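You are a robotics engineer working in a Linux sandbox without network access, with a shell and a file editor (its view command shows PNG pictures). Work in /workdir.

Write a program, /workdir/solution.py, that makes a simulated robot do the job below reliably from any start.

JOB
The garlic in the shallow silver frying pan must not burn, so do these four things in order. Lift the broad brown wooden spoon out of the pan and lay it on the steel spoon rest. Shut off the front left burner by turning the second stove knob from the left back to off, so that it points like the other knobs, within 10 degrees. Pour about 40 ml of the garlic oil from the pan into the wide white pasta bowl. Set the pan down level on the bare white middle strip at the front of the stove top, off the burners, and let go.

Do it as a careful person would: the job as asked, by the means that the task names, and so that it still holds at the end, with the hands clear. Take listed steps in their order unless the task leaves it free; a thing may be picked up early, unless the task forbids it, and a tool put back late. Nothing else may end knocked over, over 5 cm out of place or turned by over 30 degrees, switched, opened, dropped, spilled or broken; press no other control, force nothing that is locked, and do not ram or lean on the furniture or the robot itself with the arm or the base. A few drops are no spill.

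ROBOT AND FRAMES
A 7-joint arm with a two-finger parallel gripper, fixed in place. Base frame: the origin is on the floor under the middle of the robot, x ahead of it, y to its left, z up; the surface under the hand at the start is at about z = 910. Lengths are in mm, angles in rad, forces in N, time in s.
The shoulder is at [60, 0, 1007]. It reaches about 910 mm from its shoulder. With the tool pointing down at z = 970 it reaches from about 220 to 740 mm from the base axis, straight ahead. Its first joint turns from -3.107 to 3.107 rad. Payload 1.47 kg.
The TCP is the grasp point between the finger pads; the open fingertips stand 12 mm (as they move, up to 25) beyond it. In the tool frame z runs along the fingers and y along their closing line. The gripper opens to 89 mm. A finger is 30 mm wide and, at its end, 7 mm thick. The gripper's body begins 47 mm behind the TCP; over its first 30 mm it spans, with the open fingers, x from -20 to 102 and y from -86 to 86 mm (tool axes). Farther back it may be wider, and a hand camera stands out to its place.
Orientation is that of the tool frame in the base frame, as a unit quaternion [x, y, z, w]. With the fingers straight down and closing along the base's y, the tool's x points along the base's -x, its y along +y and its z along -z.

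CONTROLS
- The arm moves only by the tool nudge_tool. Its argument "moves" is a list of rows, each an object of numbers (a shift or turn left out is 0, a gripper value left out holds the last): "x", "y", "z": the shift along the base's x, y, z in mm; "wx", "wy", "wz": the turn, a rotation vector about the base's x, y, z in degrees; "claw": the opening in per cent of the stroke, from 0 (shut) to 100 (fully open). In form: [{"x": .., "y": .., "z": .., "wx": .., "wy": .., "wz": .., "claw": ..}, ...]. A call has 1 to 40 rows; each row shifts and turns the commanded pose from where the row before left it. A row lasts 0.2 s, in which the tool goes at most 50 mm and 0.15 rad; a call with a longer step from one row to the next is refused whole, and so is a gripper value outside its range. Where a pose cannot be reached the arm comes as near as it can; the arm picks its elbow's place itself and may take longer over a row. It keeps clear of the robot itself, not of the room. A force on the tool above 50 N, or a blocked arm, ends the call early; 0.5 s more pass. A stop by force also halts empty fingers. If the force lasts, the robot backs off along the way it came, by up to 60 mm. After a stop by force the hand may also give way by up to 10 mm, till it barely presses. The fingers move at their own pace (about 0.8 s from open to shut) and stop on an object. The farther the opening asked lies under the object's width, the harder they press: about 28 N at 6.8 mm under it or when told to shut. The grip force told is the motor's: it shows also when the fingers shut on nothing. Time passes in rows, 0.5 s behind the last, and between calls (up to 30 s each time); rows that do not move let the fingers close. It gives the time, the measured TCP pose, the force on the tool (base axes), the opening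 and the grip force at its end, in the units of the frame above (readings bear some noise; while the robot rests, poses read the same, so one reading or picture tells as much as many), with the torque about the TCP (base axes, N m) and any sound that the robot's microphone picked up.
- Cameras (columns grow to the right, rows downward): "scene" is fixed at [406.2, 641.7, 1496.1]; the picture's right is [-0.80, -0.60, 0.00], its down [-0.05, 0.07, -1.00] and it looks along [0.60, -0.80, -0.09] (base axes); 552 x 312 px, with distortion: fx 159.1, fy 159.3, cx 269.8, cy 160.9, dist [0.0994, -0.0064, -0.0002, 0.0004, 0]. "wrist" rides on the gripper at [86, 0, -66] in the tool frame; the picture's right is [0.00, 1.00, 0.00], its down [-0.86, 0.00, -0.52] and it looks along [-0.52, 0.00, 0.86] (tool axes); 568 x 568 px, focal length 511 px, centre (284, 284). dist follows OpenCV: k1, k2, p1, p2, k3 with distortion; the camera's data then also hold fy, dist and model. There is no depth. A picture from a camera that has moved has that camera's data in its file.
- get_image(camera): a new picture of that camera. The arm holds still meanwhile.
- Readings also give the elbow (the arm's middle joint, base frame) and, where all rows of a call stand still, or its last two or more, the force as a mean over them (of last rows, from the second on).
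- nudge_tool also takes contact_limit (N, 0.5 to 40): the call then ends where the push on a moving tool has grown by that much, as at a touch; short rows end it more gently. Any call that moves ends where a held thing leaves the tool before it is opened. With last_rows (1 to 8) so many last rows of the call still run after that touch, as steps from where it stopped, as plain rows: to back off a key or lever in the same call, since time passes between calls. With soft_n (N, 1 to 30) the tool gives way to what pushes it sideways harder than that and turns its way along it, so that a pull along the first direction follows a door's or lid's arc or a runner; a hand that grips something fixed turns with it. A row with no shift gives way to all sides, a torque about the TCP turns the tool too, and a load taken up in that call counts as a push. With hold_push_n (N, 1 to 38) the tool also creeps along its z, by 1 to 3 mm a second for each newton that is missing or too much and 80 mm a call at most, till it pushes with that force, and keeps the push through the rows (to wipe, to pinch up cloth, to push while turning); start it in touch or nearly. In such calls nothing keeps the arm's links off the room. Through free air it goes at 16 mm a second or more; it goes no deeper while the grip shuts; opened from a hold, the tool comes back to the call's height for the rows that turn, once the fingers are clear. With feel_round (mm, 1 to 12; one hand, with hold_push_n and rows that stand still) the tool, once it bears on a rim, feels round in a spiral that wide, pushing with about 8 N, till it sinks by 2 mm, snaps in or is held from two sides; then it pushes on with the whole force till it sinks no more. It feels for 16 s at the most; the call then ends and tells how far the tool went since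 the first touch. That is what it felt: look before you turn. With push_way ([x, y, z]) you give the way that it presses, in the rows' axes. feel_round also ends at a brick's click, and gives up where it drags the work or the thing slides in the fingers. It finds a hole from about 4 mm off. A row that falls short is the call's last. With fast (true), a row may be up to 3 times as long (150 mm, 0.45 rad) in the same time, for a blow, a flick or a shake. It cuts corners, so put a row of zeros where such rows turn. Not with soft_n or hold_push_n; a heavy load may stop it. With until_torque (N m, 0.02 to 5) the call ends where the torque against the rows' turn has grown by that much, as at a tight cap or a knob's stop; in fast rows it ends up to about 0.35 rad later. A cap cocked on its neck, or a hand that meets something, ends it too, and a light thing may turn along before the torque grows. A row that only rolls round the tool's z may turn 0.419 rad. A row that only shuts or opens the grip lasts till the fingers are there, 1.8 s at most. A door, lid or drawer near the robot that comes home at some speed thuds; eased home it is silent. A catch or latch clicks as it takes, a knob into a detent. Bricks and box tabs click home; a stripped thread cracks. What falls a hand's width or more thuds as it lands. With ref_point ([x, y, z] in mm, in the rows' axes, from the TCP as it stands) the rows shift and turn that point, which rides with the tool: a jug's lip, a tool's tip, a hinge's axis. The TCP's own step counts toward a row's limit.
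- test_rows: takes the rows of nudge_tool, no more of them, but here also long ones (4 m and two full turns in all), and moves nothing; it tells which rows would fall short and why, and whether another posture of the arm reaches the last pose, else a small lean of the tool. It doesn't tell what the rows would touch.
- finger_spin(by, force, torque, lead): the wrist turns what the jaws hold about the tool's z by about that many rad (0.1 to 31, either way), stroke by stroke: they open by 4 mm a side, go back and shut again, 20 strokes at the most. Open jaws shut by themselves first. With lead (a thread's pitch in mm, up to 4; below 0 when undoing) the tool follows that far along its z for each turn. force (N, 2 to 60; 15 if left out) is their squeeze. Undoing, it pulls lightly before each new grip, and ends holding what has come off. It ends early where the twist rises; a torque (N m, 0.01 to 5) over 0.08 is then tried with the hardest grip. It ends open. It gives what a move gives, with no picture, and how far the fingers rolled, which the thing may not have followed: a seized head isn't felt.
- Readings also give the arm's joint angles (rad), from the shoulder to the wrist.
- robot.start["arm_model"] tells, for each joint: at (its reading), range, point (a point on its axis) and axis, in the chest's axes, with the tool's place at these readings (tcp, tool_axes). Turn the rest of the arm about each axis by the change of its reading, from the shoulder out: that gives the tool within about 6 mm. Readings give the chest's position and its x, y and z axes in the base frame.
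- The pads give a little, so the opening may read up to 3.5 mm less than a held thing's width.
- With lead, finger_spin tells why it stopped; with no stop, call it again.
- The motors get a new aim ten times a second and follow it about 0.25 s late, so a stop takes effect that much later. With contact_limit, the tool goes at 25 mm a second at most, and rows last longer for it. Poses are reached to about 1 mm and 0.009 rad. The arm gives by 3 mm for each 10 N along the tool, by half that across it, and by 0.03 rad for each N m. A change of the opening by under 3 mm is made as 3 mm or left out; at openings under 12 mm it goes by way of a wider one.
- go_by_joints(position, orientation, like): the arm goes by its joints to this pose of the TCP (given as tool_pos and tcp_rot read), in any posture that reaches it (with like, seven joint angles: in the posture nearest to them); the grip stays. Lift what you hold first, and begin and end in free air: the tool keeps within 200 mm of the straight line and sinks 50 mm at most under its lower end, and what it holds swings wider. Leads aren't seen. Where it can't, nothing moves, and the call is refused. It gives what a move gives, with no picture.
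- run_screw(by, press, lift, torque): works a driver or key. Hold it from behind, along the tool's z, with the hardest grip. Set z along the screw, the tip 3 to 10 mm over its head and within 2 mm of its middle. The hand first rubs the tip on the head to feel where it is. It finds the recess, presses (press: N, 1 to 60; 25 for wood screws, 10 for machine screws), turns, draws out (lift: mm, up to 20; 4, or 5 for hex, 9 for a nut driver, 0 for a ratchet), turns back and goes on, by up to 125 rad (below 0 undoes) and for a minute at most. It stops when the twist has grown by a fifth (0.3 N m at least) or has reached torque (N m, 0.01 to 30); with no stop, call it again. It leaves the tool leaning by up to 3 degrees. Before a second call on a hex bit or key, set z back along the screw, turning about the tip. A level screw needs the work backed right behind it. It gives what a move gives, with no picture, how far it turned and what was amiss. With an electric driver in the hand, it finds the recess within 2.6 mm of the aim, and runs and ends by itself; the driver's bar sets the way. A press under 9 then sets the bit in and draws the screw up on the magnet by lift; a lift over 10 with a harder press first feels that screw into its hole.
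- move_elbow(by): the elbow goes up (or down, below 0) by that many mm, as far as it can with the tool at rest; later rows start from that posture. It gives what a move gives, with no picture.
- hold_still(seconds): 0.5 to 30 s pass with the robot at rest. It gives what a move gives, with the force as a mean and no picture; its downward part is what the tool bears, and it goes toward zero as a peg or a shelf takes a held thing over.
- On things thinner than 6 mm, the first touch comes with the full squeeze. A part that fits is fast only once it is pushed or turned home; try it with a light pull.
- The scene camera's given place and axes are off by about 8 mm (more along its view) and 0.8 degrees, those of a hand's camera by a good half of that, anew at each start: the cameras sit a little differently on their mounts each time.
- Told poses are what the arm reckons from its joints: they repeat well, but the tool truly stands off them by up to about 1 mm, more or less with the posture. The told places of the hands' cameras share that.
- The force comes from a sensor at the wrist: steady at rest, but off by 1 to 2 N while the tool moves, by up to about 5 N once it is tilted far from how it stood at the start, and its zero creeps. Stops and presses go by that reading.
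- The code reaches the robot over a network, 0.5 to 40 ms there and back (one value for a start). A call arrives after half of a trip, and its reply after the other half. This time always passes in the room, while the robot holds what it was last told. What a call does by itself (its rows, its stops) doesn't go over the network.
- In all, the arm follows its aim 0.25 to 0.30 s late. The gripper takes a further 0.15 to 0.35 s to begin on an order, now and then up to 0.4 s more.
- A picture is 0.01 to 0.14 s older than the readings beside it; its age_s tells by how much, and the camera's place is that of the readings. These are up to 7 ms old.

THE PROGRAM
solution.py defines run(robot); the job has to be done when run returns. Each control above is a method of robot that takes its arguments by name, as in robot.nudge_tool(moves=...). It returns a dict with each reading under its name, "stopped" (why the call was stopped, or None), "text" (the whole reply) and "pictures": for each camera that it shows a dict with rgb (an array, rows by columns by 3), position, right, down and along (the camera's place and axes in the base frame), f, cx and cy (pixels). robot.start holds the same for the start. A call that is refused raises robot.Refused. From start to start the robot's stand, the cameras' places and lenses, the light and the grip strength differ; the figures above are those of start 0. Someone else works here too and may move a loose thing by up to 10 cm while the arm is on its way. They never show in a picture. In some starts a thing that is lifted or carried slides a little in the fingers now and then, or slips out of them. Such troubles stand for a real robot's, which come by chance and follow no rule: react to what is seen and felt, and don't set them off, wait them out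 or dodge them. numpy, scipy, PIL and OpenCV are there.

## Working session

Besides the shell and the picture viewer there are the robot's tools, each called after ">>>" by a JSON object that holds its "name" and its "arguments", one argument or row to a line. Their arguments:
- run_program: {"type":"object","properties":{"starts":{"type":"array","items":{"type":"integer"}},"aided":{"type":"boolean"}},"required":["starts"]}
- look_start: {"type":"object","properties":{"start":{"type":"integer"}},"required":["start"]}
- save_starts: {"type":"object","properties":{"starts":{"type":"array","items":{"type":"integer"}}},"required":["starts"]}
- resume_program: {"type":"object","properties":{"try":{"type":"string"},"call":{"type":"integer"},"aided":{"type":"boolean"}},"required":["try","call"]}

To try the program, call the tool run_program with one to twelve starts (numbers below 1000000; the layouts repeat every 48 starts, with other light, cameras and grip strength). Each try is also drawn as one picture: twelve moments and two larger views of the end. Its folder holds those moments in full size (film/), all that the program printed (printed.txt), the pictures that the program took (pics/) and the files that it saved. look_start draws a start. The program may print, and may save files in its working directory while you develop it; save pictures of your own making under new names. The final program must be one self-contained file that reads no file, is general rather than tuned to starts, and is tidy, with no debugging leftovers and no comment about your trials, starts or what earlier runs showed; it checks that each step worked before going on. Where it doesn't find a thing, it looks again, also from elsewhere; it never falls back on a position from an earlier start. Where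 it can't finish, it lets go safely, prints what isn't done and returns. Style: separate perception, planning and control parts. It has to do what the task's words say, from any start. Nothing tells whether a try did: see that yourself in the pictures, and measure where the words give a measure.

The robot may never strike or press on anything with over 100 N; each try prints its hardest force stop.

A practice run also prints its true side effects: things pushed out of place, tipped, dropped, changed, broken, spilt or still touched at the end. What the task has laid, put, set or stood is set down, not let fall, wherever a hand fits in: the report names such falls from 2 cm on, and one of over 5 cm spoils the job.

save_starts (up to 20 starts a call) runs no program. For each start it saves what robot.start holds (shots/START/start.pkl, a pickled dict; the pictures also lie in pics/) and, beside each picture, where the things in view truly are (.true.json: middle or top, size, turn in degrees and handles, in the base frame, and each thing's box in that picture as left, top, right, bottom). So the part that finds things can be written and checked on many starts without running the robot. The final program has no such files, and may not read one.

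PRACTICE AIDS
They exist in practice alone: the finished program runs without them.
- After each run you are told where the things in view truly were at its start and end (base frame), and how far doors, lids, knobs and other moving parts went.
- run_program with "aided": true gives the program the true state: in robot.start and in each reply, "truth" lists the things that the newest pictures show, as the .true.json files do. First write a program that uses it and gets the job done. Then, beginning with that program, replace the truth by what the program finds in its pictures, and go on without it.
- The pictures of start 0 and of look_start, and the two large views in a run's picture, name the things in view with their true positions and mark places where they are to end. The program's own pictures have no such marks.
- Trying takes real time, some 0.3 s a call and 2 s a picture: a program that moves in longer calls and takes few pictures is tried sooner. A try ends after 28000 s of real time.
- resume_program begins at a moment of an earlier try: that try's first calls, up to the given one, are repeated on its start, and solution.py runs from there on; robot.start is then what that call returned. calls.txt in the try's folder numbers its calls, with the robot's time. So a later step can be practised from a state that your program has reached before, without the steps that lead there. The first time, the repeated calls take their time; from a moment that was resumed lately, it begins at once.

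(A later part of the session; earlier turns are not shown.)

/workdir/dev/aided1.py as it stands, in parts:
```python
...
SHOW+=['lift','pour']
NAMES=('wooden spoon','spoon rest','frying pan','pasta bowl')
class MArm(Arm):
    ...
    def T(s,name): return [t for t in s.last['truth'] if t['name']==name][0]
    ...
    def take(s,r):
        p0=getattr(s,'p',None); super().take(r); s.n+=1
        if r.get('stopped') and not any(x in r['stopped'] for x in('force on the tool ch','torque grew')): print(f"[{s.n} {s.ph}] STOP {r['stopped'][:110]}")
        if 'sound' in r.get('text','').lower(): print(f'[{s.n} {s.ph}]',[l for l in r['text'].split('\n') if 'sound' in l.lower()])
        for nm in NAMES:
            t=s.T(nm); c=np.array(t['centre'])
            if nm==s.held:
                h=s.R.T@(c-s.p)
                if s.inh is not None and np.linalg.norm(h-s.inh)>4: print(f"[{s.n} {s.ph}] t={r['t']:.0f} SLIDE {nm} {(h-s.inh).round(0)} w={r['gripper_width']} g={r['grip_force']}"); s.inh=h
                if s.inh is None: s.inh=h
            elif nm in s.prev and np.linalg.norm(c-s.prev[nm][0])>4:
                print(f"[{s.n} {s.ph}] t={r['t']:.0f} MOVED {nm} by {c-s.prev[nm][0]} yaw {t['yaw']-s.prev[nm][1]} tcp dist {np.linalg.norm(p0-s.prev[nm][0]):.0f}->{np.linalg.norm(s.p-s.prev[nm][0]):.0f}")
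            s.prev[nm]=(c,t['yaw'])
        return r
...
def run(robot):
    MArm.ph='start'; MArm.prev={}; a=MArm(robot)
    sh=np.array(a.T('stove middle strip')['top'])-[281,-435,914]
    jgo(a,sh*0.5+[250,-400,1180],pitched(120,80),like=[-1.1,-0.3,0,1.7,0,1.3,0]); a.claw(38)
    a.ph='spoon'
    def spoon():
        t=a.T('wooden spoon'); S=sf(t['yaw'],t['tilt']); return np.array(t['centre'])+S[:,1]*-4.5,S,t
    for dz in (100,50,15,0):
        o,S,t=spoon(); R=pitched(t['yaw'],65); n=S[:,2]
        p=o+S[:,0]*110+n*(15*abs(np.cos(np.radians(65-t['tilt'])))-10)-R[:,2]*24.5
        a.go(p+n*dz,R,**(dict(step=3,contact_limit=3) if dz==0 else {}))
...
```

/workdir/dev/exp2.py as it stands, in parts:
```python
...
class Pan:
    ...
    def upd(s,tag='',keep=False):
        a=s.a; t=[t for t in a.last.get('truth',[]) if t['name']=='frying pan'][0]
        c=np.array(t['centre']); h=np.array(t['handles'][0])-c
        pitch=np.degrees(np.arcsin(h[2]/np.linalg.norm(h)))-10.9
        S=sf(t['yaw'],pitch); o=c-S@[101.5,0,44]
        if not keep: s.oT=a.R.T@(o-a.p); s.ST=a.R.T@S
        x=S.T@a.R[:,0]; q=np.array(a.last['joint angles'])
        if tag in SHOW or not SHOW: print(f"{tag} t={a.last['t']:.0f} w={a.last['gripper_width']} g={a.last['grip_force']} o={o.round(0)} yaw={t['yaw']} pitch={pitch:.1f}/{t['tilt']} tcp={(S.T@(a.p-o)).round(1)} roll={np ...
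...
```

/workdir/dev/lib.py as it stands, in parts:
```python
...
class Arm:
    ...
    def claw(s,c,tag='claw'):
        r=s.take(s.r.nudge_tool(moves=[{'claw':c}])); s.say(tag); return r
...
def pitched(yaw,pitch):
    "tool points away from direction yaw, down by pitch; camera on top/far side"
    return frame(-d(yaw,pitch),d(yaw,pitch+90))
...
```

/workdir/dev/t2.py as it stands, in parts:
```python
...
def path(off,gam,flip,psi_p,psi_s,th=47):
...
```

```bash
cd /workdir; cat dev/geo.py dev/ba.py dev/kin.py dev/mont.py dev/exp3.py dev/t3.py; ls runs | tail -50; cat solution.py
```

```text
import json,cv2,numpy as np
class V:
    def __init__(s,f):
        s.im=cv2.imread(f+'.png'); d=json.load(open(f+'.json')); s.d=d
        s.c=np.array(d['position']); s.R=np.column_stack([d['right'],d['down'],d['along']]); s.f=d['f']; s.cx=d['cx']; s.cy=d['cy']; s.dist=np.array(d.get('dist',[0,0,0,0,0.]),float)
        s.K=np.array([[s.f,0,s.cx],[0,d.get('fy',s.f),s.cy],[0,0,1]])
    def proj(s,P):
        q=(np.atleast_2d(np.array(P,float))-s.c)@s.R
        return cv2.projectPoints(q,np.zeros(3),np.zeros(3),s.K,s.dist)[0][:,0]
    def ray(s,u,v):
        n=cv2.undistortPoints(np.array([[[u,v]]],float),s.K,s.dist)[0,0]
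        r=s.R@np.r_[n,1]; return r/np.linalg.norm(r)
    def onz(s,u,v,z):
        r=s.ray(u,v); return s.c+r*(z-s.c[2])/r[2]
def tri(*obs):
    A=np.zeros((3,3));b=np.zeros(3)
    for v,u,w in obs:
        r=v.ray(u,w);M=np.eye(3)-np.outer(r,r);A+=M;b+=M@v.c
    P=np.linalg.solve(A,b); return np.round(P,1),[np.round(v.proj(P)[0]-[u,w],1).tolist() for v,u,w in obs]
from scipy.spatial.transform import Rotation as Rot
from scipy.optimize import least_squares
from scipy.ndimage import map_coordinates, gaussian_filter
import glob
CAL0=np.array([-2.19,-2.32,2.95,-6.44,5.96,8.34])
def load(run,n,cal=CAL0,cam='wrist'):
    v=V(glob.glob(f'/workdir/runs/{run:03d}_*/pics/{n:03d}_{cam}.png')[0][:-4]); v.name=f'{run}/{n}'
    if cam=='wrist':
        v.c=v.c+v.R@cal[:3]; v.R=v.R@Rot.from_rotvec(cal[3:]/1000).as_matrix(); v.K[0,2]-=0.5; v.K[1,2]-=0.5
    return v
def ortho(v,o,ex,ey,w,h,s=2):
    X,Y=np.meshgrid(np.arange(w[0]*s,w[1]*s)/s,np.arange(h[0]*s,h[1]*s)/s)
    P=np.array(o,float)+X[...,None]*np.array(ex)+Y[...,None]*np.array(ey)
    uv=v.proj(P.reshape(-1,3)).reshape(X.shape+(2,)).astype(np.float32)
    return cv2.remap(v.im,uv[...,0],uv[...,1],cv2.INTER_CUBIC)
def circ(x,n=120):
    a=np.linspace(0,2*np.pi,n,endpoint=False); return np.c_[x[0]+x[3]*np.cos(a),x[1]+x[3]*np.sin(a),np.full(n,x[2])]
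def fitcurve(fn,x0,vs,reach=(8,5,3,2),thr=3):
    x=np.array(x0,float)
    for r in reach:
        obs=[]
        for v in vs:
            uv=v.proj(fn(x)); t=np.roll(uv,-1,0)-np.roll(uv,1,0); n=np.c_[t[:,1],-t[:,0]]; n/=np.linalg.norm(n,axis=1)[:,None]
            s=np.arange(-r-1,r+1.01,0.25); pts=uv[:,None]+s[None,:,None]*n[:,None]
            g=np.stack([map_coordinates(gaussian_filter(v.im[...,c].astype(float),0.7),[pts[...,1],pts[...,0]],order=1,cval=np.nan) for c in range(3)],-1)
            gr=np.linalg.norm(g[:,8:]-g[:,:-8],axis=-1); ok=~np.isnan(gr).any(1); gr=np.nan_to_num(gr); k=gr.argmax(1); ok&=gr.max(1)>thr
            obs.append((v,ok,uv+s[4:-4][k][:,None]*n,n))
        def res(x): return np.concatenate([((v.proj(fn(x))-p)*n).sum(1)[ok] for v,ok,p,n in obs])
        so=least_squares(res,x,loss='cauchy',f_scale=0.5); x=so.x
    return x.round(2),np.median(abs(so.fun)).round(2)
def draw(v,curves,s=1,crop=None):
    im=cv2.resize(v.im,None,fx=s,fy=s,interpolation=cv2.INTER_CUBIC)
    for c in curves:
        for p in (v.proj(c)+0.5)*s:
            if np.abs(p).max()<5000: cv2.circle(im,(int(p[0]),int(p[1])),1,(255,255,0),-1)
    if crop: im=im[crop[1]*s:crop[3]*s,crop[0]*s:crop[2]*s]
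    return im
import glob,itertools
from geo import *
from scipy.optimize import least_squares
from scipy.spatial.transform import Rotation as Rot
def matches(vs):
    sift=cv2.SIFT_create(contrastThreshold=0.02); F=[]
    for v in vs:
        g=cv2.cvtColor(v.im,cv2.COLOR_BGR2GRAY); m=np.full(g.shape,255,np.uint8); m[380:,:110]=0; m[380:,460:]=0
        k,d=sift.detectAndCompute(g,m); F.append((np.array([p.pt for p in k])-0.25,d))
    bf=cv2.BFMatcher(); O=[]
    for i,j in itertools.combinations(range(len(vs)),2):
        if np.linalg.norm(vs[i].c-vs[j].c)<20: continue
        for a,b in bf.knnMatch(F[i][1],F[j][1],k=2):
            if a.distance<0.7*b.distance: O.append((i,j,*F[i][0][a.queryIdx],*F[j][0][a.trainIdx]))
    return np.array(O)
def resid(x,vs,O,pp=(0,0)):
    dR=Rot.from_rotvec(x[3:6]/1000).as_matrix()
    C=np.array([v.c+v.R@x[:3] for v in vs]); R=np.array([v.R@dR for v in vs])
    i=O[:,0].astype(int); j=O[:,1].astype(int); f=vs[0].f*(1+(x[6]/1000 if len(x)>6 else 0))
    def ray(k,uv):
        r=np.einsum('nij,nj->ni',R[k],np.c_[(uv-283.5)/f,np.ones(len(k))]); return r/np.linalg.norm(r,axis=1)[:,None]
    a=ray(i,O[:,2:4]); b=ray(j,O[:,4:6]); t=C[j]-C[i]; t/=np.linalg.norm(t,axis=1)[:,None]
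    e=np.einsum('ni,ni->n',np.cross(a,b),t)
    return f*e/np.sqrt((np.cross(a,t)**2).sum(1)+(np.cross(b,t)**2).sum(1))
if __name__=='__main__':
    fs=sorted(glob.glob('/workdir/runs/00[56]_start0/pics/*wrist.png')); fs=[f for f in fs if '000_' not in f]
    vs=[V(f[:-4]) for f in fs]; O=matches(vs); r=resid(np.zeros(6),vs,O); O=O[abs(r)<10]; print(len(O),np.median(abs(r)))
    for n in (6,7):
        s=least_squares(resid,np.zeros(n),args=(vs,O),loss='cauchy',f_scale=0.7); print(s.x.round(2),np.median(abs(s.fun)),np.sqrt(np.diag(np.linalg.inv(s.jac.T@s.jac))).round(2))
import numpy as np,pickle
from scipy.spatial.transform import Rotation as Rot
from scipy.optimize import least_squares
from lib import *
def rodr(a,t):
    K=np.array([[0,-a[2],a[1]],[a[2],0,-a[0]],[-a[1],a[0],0]]); return np.eye(3)+np.sin(t)*K+(1-np.cos(t))*K@K
class Kin:
    def __init__(s,start):
        m=start['arm_model']; c=np.array(start['chest position'])
        s.at=np.array(m['at']); s.lim=np.array(m['range']); s.pt=np.array(m['point'])+c; s.ax=np.array([unit(a) for a in m['axis']])
        s.tcp=np.array(m['tcp'])+c; s.R0=Rot.from_matrix(np.array(m['tool_axes']).T).as_matrix()
    def fk(s,q,full=False):
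        R=np.eye(3); t=np.zeros(3); P=[];A=[]
        for i in range(7):
            P.append(R@s.pt[i]+t); A.append(R@s.ax[i])
            Ri=rodr(s.ax[i],q[i]-s.at[i]); t=t+R@(s.pt[i]-Ri@s.pt[i]); R=R@Ri
        if full: return R@s.tcp+t,R@s.R0,np.array(P),np.array(A)
        return R@s.tcp+t,R@s.R0
    def ik(s,p,R,q0,it=60,margin=0.03):
        q=np.array(q0,float)
        for _ in range(it):
            pc,Rc,P,A=s.fk(q,True)
            e=np.r_[(p-pc)/300,Rot.from_matrix(R@Rc.T).as_rotvec()]
            if np.abs(e).max()<3e-4: return q,True
            J=np.vstack([np.cross(A,pc-P).T/300,A.T])
            free=np.ones(7,bool)
            for _ in range(3):
                Jf=J*free; dq=Jf.T@np.linalg.solve(Jf@Jf.T+1e-3*np.eye(6),e)
                dq*=min(1,0.4/np.abs(dq).max())
                bad=free&((q+dq<s.lim[:,0]+margin)|(q+dq>s.lim[:,1]-margin))
                if not bad.any(): break
                free&=~bad
            q=np.clip(q+dq,s.lim[:,0]+margin,s.lim[:,1]-margin)
        return q,False
K=Kin(pickle.load(open('/workdir/shots/0/start.pkl','rb')))
if __name__=='__main__':
    np.set_printoptions(precision=2,suppress=True,linewidth=200)
    print(K.fk([-1.98,-1.57,1.6,1.82,0.37,1.42,2.92]))
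    print(K.fk(np.zeros(7),True))
    print(K.fk([0,0,0,1,0,0,0],True))
import sys,cv2,numpy as np
def mont(files,out,cols=3,scale=1.0,labels=None):
    ims=[]
    for i,f in enumerate(files):
        im=cv2.imread(f) if isinstance(f,str) else f
        im=cv2.resize(im,None,fx=scale,fy=scale,interpolation=cv2.INTER_AREA if scale<1 else cv2.INTER_CUBIC)
        lab=labels[i] if labels else (f[-32:] if isinstance(f,str) else str(i))
        cv2.putText(im,lab,(3,12),0,0.4,(0,255,0),1)
        ims.append(im)
    h=max(i.shape[0] for i in ims);w=max(i.shape[1] for i in ims)
    rows=(len(ims)+cols-1)//cols
    M=np.zeros((rows*h,cols*w,3),np.uint8)
    for k,im in enumerate(ims):
        M[k//cols*h:k//cols*h+im.shape[0],k%cols*w:k%cols*w+im.shape[1]]=im
    cv2.imwrite(out,M)
if __name__=='__main__':
    mont(sys.argv[4:],sys.argv[1],int(sys.argv[2]),float(sys.argv[3]))
from exp2 import *
def tilt_to(a,P,lip,psi,b,tag):
    for k in range(3):
        P.put(lip,psi,b-(1.5 if k==0 else 0),step=8,astep=1.5 if k==0 else 0.5); P.upd('')
def sm(a):
    r=a.take(a.r.nudge_tool(moves=[{'x':0}]*2)); F=np.array(r['mean force']); return np.array(r['moment'])+0.135*np.cross(a.R[:,2],F)
def pour(robot,bs,spill=True):
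    SHOW.append('x'); a=Arm(robot); P=Pan(a); P.upd(); L=np.array([61.5,-469,0]); ps=102
    def look():
        P.cen([347,-459,985],sf(125),step=12,astep=2); P.upd(); a.take(robot.hold_still(seconds=2)); a.pic(); 
    pass
    for b in bs:
        P.cen([300,-430,1020],sf(110),step=15,astep=3)
        P.put(L+[60,0,1040]-25*d(ps),ps,18,step=15,astep=3); P.put(L+[0,0,1005],ps,28,step=8,astep=1.5); P.upd()
        tilt_to(a,P,L+[0,0,1000],ps,b,''); M0=sm(a); print('dM',[round(float((sm(a)-M0)@d(ps-90)),3) for _ in range(6)]); P.upd('x')
        P.put(L+[0,0,1015],ps,25,step=10,astep=2); P.put(L+[60,0,1040]-25*d(ps),ps,18,step=15,astep=3); P.cen([300,-430,1020],sf(110),step=15,astep=3); look()
    if spill:
        for b in (25,45,55,62,68,72,72): P.put([330,-480,980],100,b,step=8,astep=1.5); P.upd()
        a.take(robot.hold_still(seconds=8)); P.upd('x')
from kin import *
from exp_grip import bot,top
np.set_printoptions(precision=2,suppress=True,linewidth=200)
SH=[(0,0),(0,-100),(50,0),(100,-50),(50,-50)]
def segd(X,a,b):
    ab=b-a; t=np.clip((X-a)@ab/(ab@ab+1e-9),0,1); return np.linalg.norm(X-a-t[:,None]*ab,axis=1)
ang=np.radians(np.arange(0,360,15))
PAN=np.vstack([[[u,0,top(u)-4] for u in range(140,340,12)],np.c_[135*np.cos(ang),135*np.sin(ang),46+0*ang],np.c_[100*np.cos(ang),100*np.sin(ang),0*ang]])
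PR=np.r_[np.full(17,12),np.zeros(48)]
def caps(q):
    p,R,P,A=K.fk(q,True); k=P[4]-A[4]*300
    return [(np.array([60,0,700.]),P[1],70),(P[1],P[2],58),(P[2],P[3],60),(P[3],k,58),(k,P[4],50),(P[4],P[6],50)]
def clear(q,o,S):
    X=o+PAN@S.T
    return min((segd(X,a,b)-r-PR).min() for a,b,r in caps(q))
def hand(q):
    p,R,P,A=K.fk(q,True)
    X=p+np.array([[x,y,z] for x in(-30,30,100) for y in(-45,45) for z in(-50,-90)]+[[0,0,0],[0,0,-140],[0,70,-50],[0,-70,-50]])@R.T
    return min((segd(X,a,b)-r).min() for a,b,r in caps(q)[:5])
def marg(q): return np.minimum(q-K.lim[:,0],K.lim[:,1]-q).min()
def grip(u=213,gam=88,th=44):
    R=hookR(0,gam,th,sl=15,flip=True); return np.array([u,0,65.])-R[:,2]*7,R
def follow(q,way,G):
    out=[];g,Rg=G
    for w0,w1 in zip(way,way[1:]):
        w0=np.array(w0,float);w1=np.array(w1,float)
        n=int(max(np.linalg.norm((w1-w0)[:3])/40,np.abs(w1-w0)[3:].max()/8))+1
        c=1e9;m=9;h=1e9
        for t in np.arange(1,n+1)/n:
            w=w0+(w1-w0)*t; S=sf(w[3],w[4]); o=w[:3]-S@[-135,0,46]
            q,ok=K.ik(o+S@g,S@Rg,q)
            if not ok: return None
            c=min(c,clear(q,o,S)); m=min(m,marg(q)); h=min(h,hand(q))
        out.append((c,m,h,q))
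    return out
def lipof(c,psi,t=0): return list(np.array(c)+sf(psi,t)@[-135,0,46])+[psi,t]
if __name__=='__main__':
  for gam in (88,72):
   G=grip(gam=gam)
   for psi in (50,60,70,80,90,100):
    for j3 in (-1.2,-0.8,-0.4,0,0.4,0.8):
        res=[]
        for sh in SH:
            s=np.r_[sh,0]; S=sf(152); o=np.array([497,-477,934])+s
            q,ok=K.ik(o+S@G[0],S@G[1],[-0.4-j3,-0.3,j3,2.6,-1.6,1.4,1.2])
            L=np.array([61.5,-469,0])+s
            way=[lipof(o,152),lipof(o+[0,0,90],152),lipof(np.array([300,-420,1024])+s,100),list(L+[0,0,1060]-25*d(psi))+[min(psi,60),10],list(L+[0,0,1015]-15*d(psi))+[psi,30],list(L+[0,0,1015])+[psi,55]]
            r=follow(q,way,G) if ok else None
            res.append('   fail      ' if r is None else f"{min(x[0] for x in r[:3]):4.0f} {r[3][0]:4.0f} {r[4][0]:4.0f} {min(x[1] for x in r):.1f} {min(x[2] for x in r):3.0f}")
        print(gam,psi,j3,' | '.join(res),q[2].round(2))
002_start1
005_start0
006_start0
007_start0
008_start0
009_start0
010_start0
011_start0
012_start0
013_start0
014_start0
015_start0
016_start0
017_start0
018_start0
019_start0
020_start0
021_start0
022_start0
023_start0
024_start0
025_start0
026_start0
027_start0
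028_start0
029_start3
030_start0
030_start3
031_start1
031_start10
031_start11
031_start2
031_start4
031_start5
031_start6
031_start7
031_start8
031_start9
032_start0
033_start0
034_start0
035_start0
036_start0
037_start0
038_start0
039_start0
import sys; sys.path.insert(0,'/workdir/dev')
from exp3 import *
def run(robot): pour(robot,[])
```

View /workdir/start0/pics/000_scene.png

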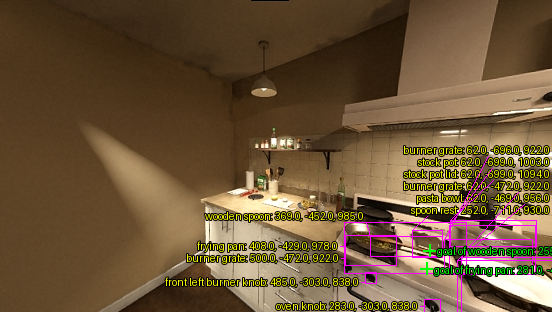

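View /workdir/start0/pics/000_wrist.png

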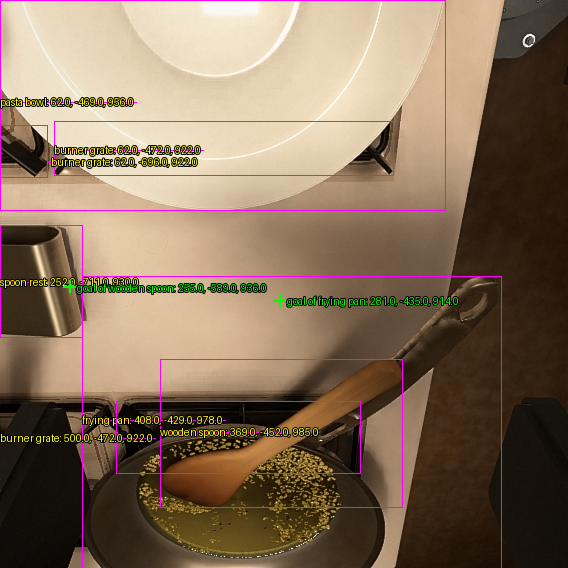

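```bash
cd /workdir; cat > dev/exp4.py <<'E'
from aided1 import *
def spoonexp(robot,sc=95,al=30,dep=10):
    MArm.ph='start'; MArm.prev={}; a=MArm(robot)
    sh=np.array(a.T('stove middle strip')['top'])-[281,-435,914]
    jgo(a,sh*0.5+[250,-400,1180],pitched(120,80),like=[-1.1,-0.3,0,1.7,0,1.3,0]); a.claw(38)
    a.ph='spoon'
    def spoon():
        t=a.T('wooden spoon'); S=sf(t['yaw'],t['tilt']); return np.array(t['centre'])+S[:,1]*-4.5,S,t
    for dz in (100,50,15,0):
        o,S,t=spoon(); R=pitched(t['yaw'],t['tilt']+al); n=S[:,2]
        p=o+S[:,0]*sc-n*dep+R[:,0]*15-R[:,2]*24.5
        a.go(p+n*dz,R,**(dict(step=3,contact_limit=3) if dz==0 else {}))
    print(a.last['stopped'],np.round(a.p-p,1),np.round(a.last['joint angles'],2))
    a.claw(0); print('spoon w',a.last['gripper_width'],'g',a.last['grip_force']); a.pic(); a.held='wooden spoon'; a.inh=None; a.take(a.last)
    def rel():
        o,S,t=spoon(); return round(float(np.degrees(np.arccos(-S[:,0]@a.R[:,2]))),1)
    L=[rel()]
    for k in range(6): a.go(a.p+[0,0,11],step=6); L.append(rel())
    print(L); a.pic()
    def put(tip,yaw,tilt,**k):
        o,S,t=spoon(); tipT=a.R.T@(o-S[:,0]*152.5-a.p); ST=a.R.T@S
        R=sf(yaw,tilt)@ST.T; r=a.go(np.array(tip)-R@tipT,R,**k); L.append(rel()); return r
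    def rest(s,z):
        t=a.T('spoon rest'); c=np.array(t['centre'])+d(t['yaw'])*(s-122); c[2]=z; return c,t['yaw']+180
    if a.last['gripper_width']<5: print('LOST'); return
    L=[]; a.ph='carry'
    put(*rest(-20,1005),18,step=25,astep=5); put(*rest(-10,975),18,step=25); a.pic(); put(*rest(120,960),16,step=20); put(*rest(245,945),12,step=20)
    if a.last['gripper_width']<5: print('LOST'); return
    put(*rest(252,945),4,step=10,astep=2); put(*rest(252,925),4,step=2,contact_limit=2.5); a.held=None; print(L); a.pic(); a.pic('scene')
    a.ph='laid'; a.claw(45); a.go(a.p-a.R[:,2]*80); t=a.T('wooden spoon'); print('spoon',np.array(t['centre'])-sh,t['yaw'],t['tilt'])
E
cat > solution.py <<'E'
import sys; sys.path.insert(0,'/workdir/dev')
from exp4 import *
def run(robot): spoonexp(robot,88,32,10)
E
```

```text
(no output)
```

>>> {"name": "run_program", "arguments": {
  "starts": [8,5,2],
  "aided": true
}}

```text
start 8: the program ran to its end; ended at 30 s after 26 calls; force stops 0; side effects: none; picture: runs/040_start8/film.png
truly, at the start (base frame, mm): wooden spoon middle [469.0, -502.0, 985.0], turned 147.0 degrees; spoon rest middle [352.0, -761.0, 930.0], turned -91.0 degrees; front left burner knob middle [585.0, -353.0, 838.0], turned to 90.0 degrees (shut 0.0, open 165.0); frying pan middle [508.0, -479.0, 978.0], turned 152.0 degrees; pasta bowl middle [162.0, -519.0, 956.0], turned 180.0 degrees; stove middle strip top [381.0, -485.0, 914.0], turned 180.0 degrees; burner grate middle [162.0, -522.0, 922.0], turned 180.0 degrees; front right burner knob middle [181.0, -353.0, 838.0], turned to 0.0 degrees (shut 0.0, open 165.0); back right burner knob middle [81.0, -353.0, 838.0], turned to 0.0 degrees (shut 0.0, open 165.0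); stock pot lid middle [162.0, -749.0, 1094.0], turned -90.0 degrees; oven knob middle [383.0, -353.0, 838.0], turned to 0.0 degrees (shut 0.0, open 265.0); stock pot middle [162.0, -749.0, 1003.0], turned -90.0 degrees
truly, at the end (base frame, mm): wooden spoon middle [348.0, -739.0, 944.0], turned 89.0 degrees; spoon rest middle [352.0, -761.0, 930.0], turned -91.0 degrees; front left burner knob middle [585.0, -353.0, 838.0], turned to 90.0 degrees (shut 0.0, open 165.0); frying pan middle [508.0, -479.0, 978.0], turned 152.0 degrees; pasta bowl middle [162.0, -519.0, 956.0], turned 180.0 degrees; stove middle strip top [381.0, -485.0, 914.0], turned 180.0 degrees; burner grate middle [162.0, -522.0, 922.0], turned 180.0 degrees; stock pot middle [162.0, -749.0, 1003.0], turned -90.0 degrees; stock pot lid middle [162.0, -749.0, 1094.0], turned -90.0 degrees; burner grate middle [600.0, -523.0, 922.0], turned -180.0 degrees; burner grate middle [162.0, -746.0, 922.0], turned 0.0 degrees; oven knob middle [383.0, -353.0, 838.0], turned to 0.0 degrees (shut 0.0, open 265.0); saucepan middle [525.0, -734.0, 993.0], turned 155.0 degrees; burner grate middle [600.0, -746.0, 922.0], turned 0.0 degrees; cast iron griddle middle [652.0, -749.0, 1027.0], turned 30.0 degrees; front right burner knob middle [181.0, -353.0, 838.0], turned to 0.0 degrees (shut 0.0, open 165.0)
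truly, parts that move: front left burner knob turns from 0 (shut) to 165 (open) degrees: 90 at the start, 90 to 90 on the way, 90 at the end; front right burner knob turns from 0 (shut) to 165 (open) degrees: 0 at the start, 0 to 0 on the way, 0 at the end; back right burner knob turns from 0 (shut) to 165 (open) degrees: 0 at the start, 0 to 0 on the way, 0 at the end; oven knob turns from 0 (shut) to 265 (open) degrees: 0 at the start, 0 to 0 on the way, 0 at the end; back left burner knob turns from 0 (shut) to 165 (open) degrees: 0 at the start, 0 to 0 on the way, 0 at the end
None [-0.5 -0.4 -0.5] [-0.98 -0.09  0.02  2.22  0.64  0.43 -0.89]
spoon w 20.7 g 20.9
[32.7, 31.9, 31.9, 32.0, 31.9, 31.9, 31.9]
[31.9, 31.9, 32.5, 31.7, 32.0, 32.0]
[22 laid] t=30 MOVED wooden spoon by [ 0.  0. -5.] yaw 0.0 tcp dist 102->102
spoon [ 248. -689.  944.] 89.0 4

start 5: the program ran to its end; ended at 33 s after 26 calls; force stops 0; side effects: none; picture: runs/040_start5/film.png
truly, at the start (base frame, mm): wooden spoon middle [369.0, -452.0, 985.0], turned 147.0 degrees; spoon rest middle [252.0, -711.0, 930.0], turned -91.0 degrees; front left burner knob middle [485.0, -303.0, 838.0], turned to 90.0 degrees (shut 0.0, open 165.0); frying pan middle [408.0, -429.0, 978.0], turned 152.0 degrees; pasta bowl middle [62.0, -469.0, 956.0], turned 180.0 degrees; stove middle strip top [281.0, -435.0, 914.0], turned 180.0 degrees; burner grate middle [62.0, -473.0, 922.0], turned 180.0 degrees; stock pot lid middle [62.0, -699.0, 1094.0], turned -90.0 degrees; back right burner knob middle [-19.0, -303.0, 838.0], turned to 0.0 degrees (shut 0.0, open 165.0); front right burner knob middle [81.0, -303.0, 838.0], turned to 0.0 degrees (shut 0.0, open 165.0)
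truly, at the end (base frame, mm): wooden spoon middle [248.0, -696.0, 944.0], turned 88.0 degrees; spoon rest middle [251.0, -722.0, 930.0], turned -92.0 degrees; front left burner knob middle [485.0, -303.0, 838.0], turned to 90.0 degrees (shut 0.0, open 165.0); frying pan middle [402.0, -426.0, 978.0], turned 151.0 degrees; pasta bowl middle [62.0, -469.0, 956.0], turned 180.0 degrees; burner grate middle [62.0, -473.0, 922.0], turned 180.0 degrees; burner grate middle [500.0, -473.0, 922.0], turned 180.0 degrees; stock pot middle [62.0, -699.0, 1003.0], turned -90.0 degrees; stock pot lid middle [62.0, -699.0, 1094.0], turned -90.0 degrees; burner grate middle [62.0, -696.0, 922.0], turned 0.0 degrees; saucepan middle [424.0, -684.0, 993.0], turned 154.0 degrees; burner grate middle [500.0, -696.0, 922.0], turned 0.0 degrees; front right burner knob middle [81.0, -303.0, 838.0], turned to 0.0 degrees (shut 0.0, open 165.0); cast iron griddle middle [552.0, -700.0, 1027.0], turned 30.0 degrees; back right burner knob middle [-19.0, -303.0, 838.0], turned to 0.0 degrees (shut 0.0, open 165.0); back left burner knob middle [585.0, -303.0, 838.0], turned to 0.0 degrees (shut 0.0, open 165.0)
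truly, parts that move: front left burner knob turns from 0 (shut) to 165 (open) degrees: 90 at the start, 90 to 90 on the way, 90 at the end; back right burner knob turns from 0 (shut) to 165 (open) degrees: 0 at the start, 0 to 0 on the way, 0 at the end; front right burner knob turns from 0 (shut) to 165 (open) degrees: 0 at the start, 0 to 0 on the way, 0 at the end; oven knob turns from 0 (shut) to 265 (open) degrees: 0 at the start, 0 to 0 on the way, 0 at the end; back left burner knob turns from 0 (shut) to 165 (open) degrees: 0 at the start, 0 to 0 on the way, 0 at the end
None [-0.5 -0.2 -0.3] [-0.8  -0.44 -0.31  2.52  0.47  0.48 -0.9 ]
spoon w 21.1 g 19.9
[31.9, 32.1, 32.1, 32.2, 32.1, 32.1, 32.1]
[18 carry] t=22 SLIDE wooden spoon [-12.  -1.   5.] w=20.8 g=19.8
[19 carry] t=25 SLIDE wooden spoon [-6. -2.  2.] w=20.8 g=20.0
[19 carry] t=25 MOVED spoon rest by [ 1. -6.  0.] yaw 0.0 tcp dist 265->148
[20 carry] t=28 SLIDE wooden spoon [-4.  1.  2.] w=20.8 g=20.1
[20 carry] t=28 MOVED spoon rest by [-2. -5.  0.] yaw -1.0 tcp dist 153->131
[20 carry] t=28 MOVED frying pan by [-9.  3. -7.] yaw 2.0 tcp dist 227->226
[32.2, 32.2, 26.3, 20.8, 15.0, 12.5]
[23 laid] t=33 MOVED frying pan by [ 6. -1.  9.] yaw -5.0 tcp dist 221->172
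spoon [ 248. -696.  944.] 88.0 4

start 2: the program ran to its end; ended at 30 s after 26 calls; force stops 0; side effects: none; picture: runs/040_start2/film.png
truly, at the start (base frame, mm): wooden spoon middle [419.0, -452.0, 985.0], turned 147.0 degrees; spoon rest middle [302.0, -711.0, 930.0], turned -91.0 degrees; front left burner knob middle [535.0, -303.0, 838.0], turned to 90.0 degrees (shut 0.0, open 165.0); frying pan middle [458.0, -429.0, 978.0], turned 152.0 degrees; pasta bowl middle [112.0, -469.0, 956.0], turned 180.0 degrees; stove middle strip top [331.0, -435.0, 914.0], turned 180.0 degrees; burner grate middle [112.0, -472.0, 922.0], turned 180.0 degrees; hood light knob middle [100.0, -421.0, 1655.0], turned to 90.0 degrees (shut 0.0, open 90.0); front right burner knob middle [131.0, -303.0, 838.0], turned to 0.0 degrees (shut 0.0, open 165.0); back right burner knob middle [31.0, -303.0, 838.0], turned to 0.0 degrees (shut 0.0, open 165.0)
truly, at the end (base frame, mm): wooden spoon middle [299.0, -688.0, 944.0], turned 89.0 degrees; spoon rest middle [302.0, -711.0, 930.0], turned -91.0 degrees; front left burner knob middle [535.0, -303.0, 838.0], turned to 90.0 degrees (shut 0.0, open 165.0); frying pan middle [458.0, -429.0, 978.0], turned 152.0 degrees; pasta bowl middle [112.0, -469.0, 956.0], turned 180.0 degrees; stove middle strip top [331.0, -435.0, 914.0], turned 180.0 degrees; burner grate middle [112.0, -472.0, 922.0], turned 180.0 degrees; stock pot middle [112.0, -699.0, 1003.0], turned -90.0 degrees; stock pot lid middle [112.0, -699.0, 1094.0], turned -90.0 degrees; burner grate middle [550.0, -473.0, 922.0], turned -180.0 degrees; burner grate middle [112.0, -696.0, 922.0], turned 0.0 degrees; oven knob middle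 [333.0, -303.0, 838.0], turned to 0.0 degrees (shut 0.0, open 265.0); saucepan middle [475.0, -684.0, 993.0], turned 155.0 degrees; burner grate middle [550.0, -696.0, 922.0], turned 0.0 degrees; cast iron griddle middle [602.0, -699.0, 1027.0], turned 30.0 degrees; front right burner knob middle [131.0, -303.0, 838.0], turned to 0.0 degrees (shut 0.0, open 165.0)
truly, parts that move: front left burner knob turns from 0 (shut) to 165 (open) degrees: 90 at the start, 90 to 90 on the way, 90 at the end; hood light knob turns from 0 (shut) to 90 (open) degrees: 90 at the start, 90 to 90 on the way, 90 at the end; front right burner knob turns from 0 (shut) to 165 (open) degrees: 0 at the start, 0 to 0 on the way, 0 at the end; back right burner knob turns from 0 (shut) to 165 (open) degrees: 0 at the start, 0 to 0 on the way, 0 at the end; oven knob turns from 0 (shut) to 265 (open) degrees: 0 at the start, 0 to 0 on the way, 0 at the end; back left burner knob turns from 0 (shut) to 165 (open) degrees: 0 at the start, 0 to 0 on the way, 0 at the end
None [0.6 0.3 0.4] [-0.77 -0.34 -0.22  2.45  0.51  0.42 -0.83]
spoon w 21.3 g 20.0
[32.0, 32.1, 32.1, 32.0, 32.1, 32.1, 32.1]
[32.0, 32.0, 32.0, 32.0, 31.9, 31.8]
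[22 laid] t=29 MOVED wooden spoon by [ 1.  0. -5.] yaw 0.0 tcp dist 102->101
spoon [ 249. -688.  944.] 89.0 4
```

```bash
cd /workdir; ls runs/040_start8/pics runs/040_start8/film; python3 dev/mont.py /tmp/m.png 4 0.7 runs/040_start8/pics/*wrist.png runs/040_start8/film/*end*
```

```text
runs/040_start8/film:
00_0s.png
01_6s.png
02_6s.png
03_12s.png
04_12s.png
05_20s.png
06_20s.png
07_26s.png
08_26s.png
09_28s.png
10_28s.png
11_30s.png

runs/040_start8/pics:
000_scene.json
000_scene.png
000_wrist.json
000_wrist.png
009_wrist.json
009_wrist.png
017_wrist.json
017_wrist.png
021_wrist.json
021_wrist.png
027_wrist.json
027_wrist.png
028_scene.json
028_scene.png[ WARN:0@0.088] global loadsave.cpp:275 findDecoder imread_('runs/040_start8/film/*end*'): can't open/read file: check file path/integrity
Traceback (most recent call last):
  File "/workdir/dev/mont.py", line 17, in <module>
    mont(sys.argv[4:],sys.argv[1],int(sys.argv[2]),float(sys.argv[3]))
    ~~~~^^^^^^^^^^^^^^^^^^^^^^^^^^^^^^^^^^^^^^^^^^^^^^^^^^^^^^^^^^^^^^
  File "/workdir/dev/mont.py", line 6, in mont
    im=cv2.resize(im,None,fx=scale,fy=scale,interpolation=cv2.INTER_AREA if scale<1 else cv2.INTER_CUBIC)
cv2.error: OpenCV(4.12.0) /io/opencv/modules/imgproc/src/resize.cpp:4208: error: (-215:Assertion failed) !ssize.empty() in function 'resize'
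```

View /workdir/runs/040_start8/film.png

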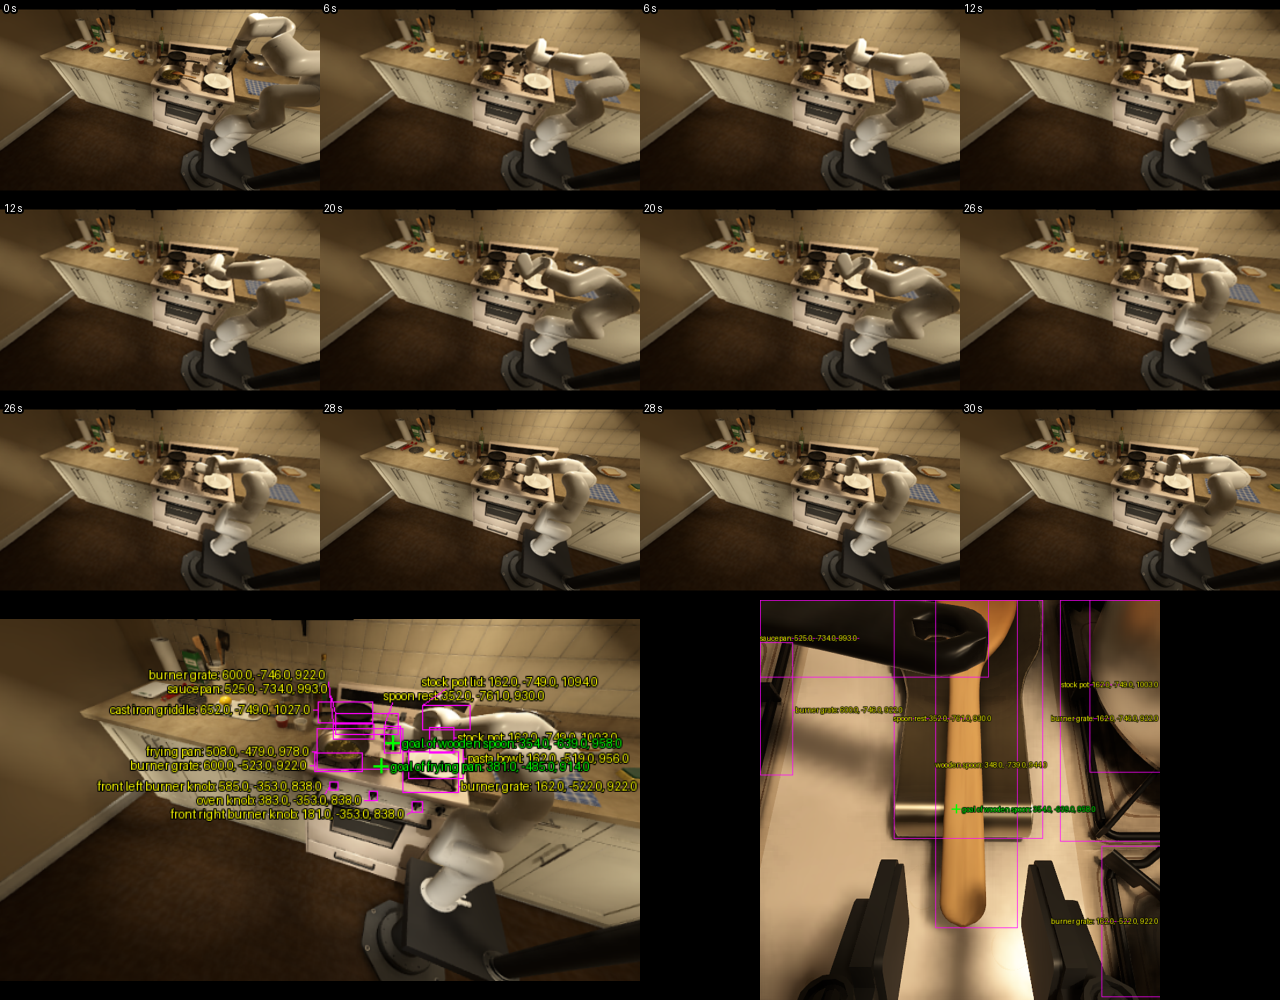

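```bash
cd /workdir; python3 dev/mont.py /tmp/m.png 4 0.6 runs/040_start8/pics/0{09,17,21,27}_wrist.png runs/040_start5/pics/0{09,17,21,27}_wrist.png
```

```text
[ WARN:0@0.107] global loadsave.cpp:275 findDecoder imread_('runs/040_start5/pics/027_wrist.png'): can't open/read file: check file path/integrity
Traceback (most recent call last):
  File "/workdir/dev/mont.py", line 17, in <module>
    mont(sys.argv[4:],sys.argv[1],int(sys.argv[2]),float(sys.argv[3]))
    ~~~~^^^^^^^^^^^^^^^^^^^^^^^^^^^^^^^^^^^^^^^^^^^^^^^^^^^^^^^^^^^^^^
  File "/workdir/dev/mont.py", line 6, in mont
    im=cv2.resize(im,None,fx=scale,fy=scale,interpolation=cv2.INTER_AREA if scale<1 else cv2.INTER_CUBIC)
cv2.error: OpenCV(4.12.0) /io/opencv/modules/imgproc/src/resize.cpp:4208: error: (-215:Assertion failed) !ssize.empty() in function 'resize'
```

View /tmp/m.png

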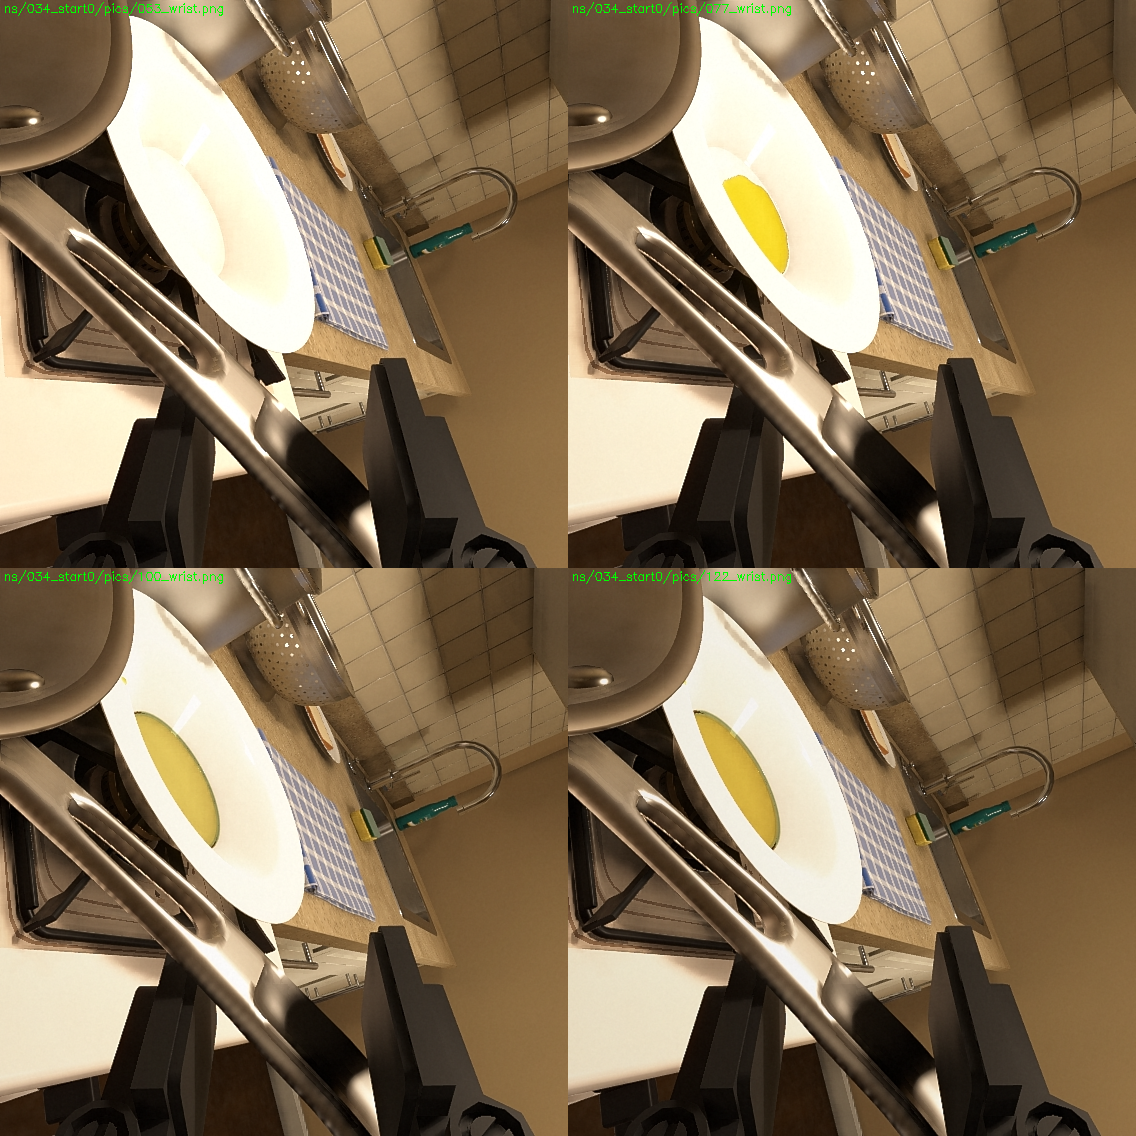

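```bash
cd /workdir; python3 dev/mont.py /tmp/m.png 4 0.55 $(ls runs/040_start8/pics/*_wrist.png | tail -4) $(ls runs/040_start5/pics/*_wrist.png | tail -4)
```

```text
(no output)
```

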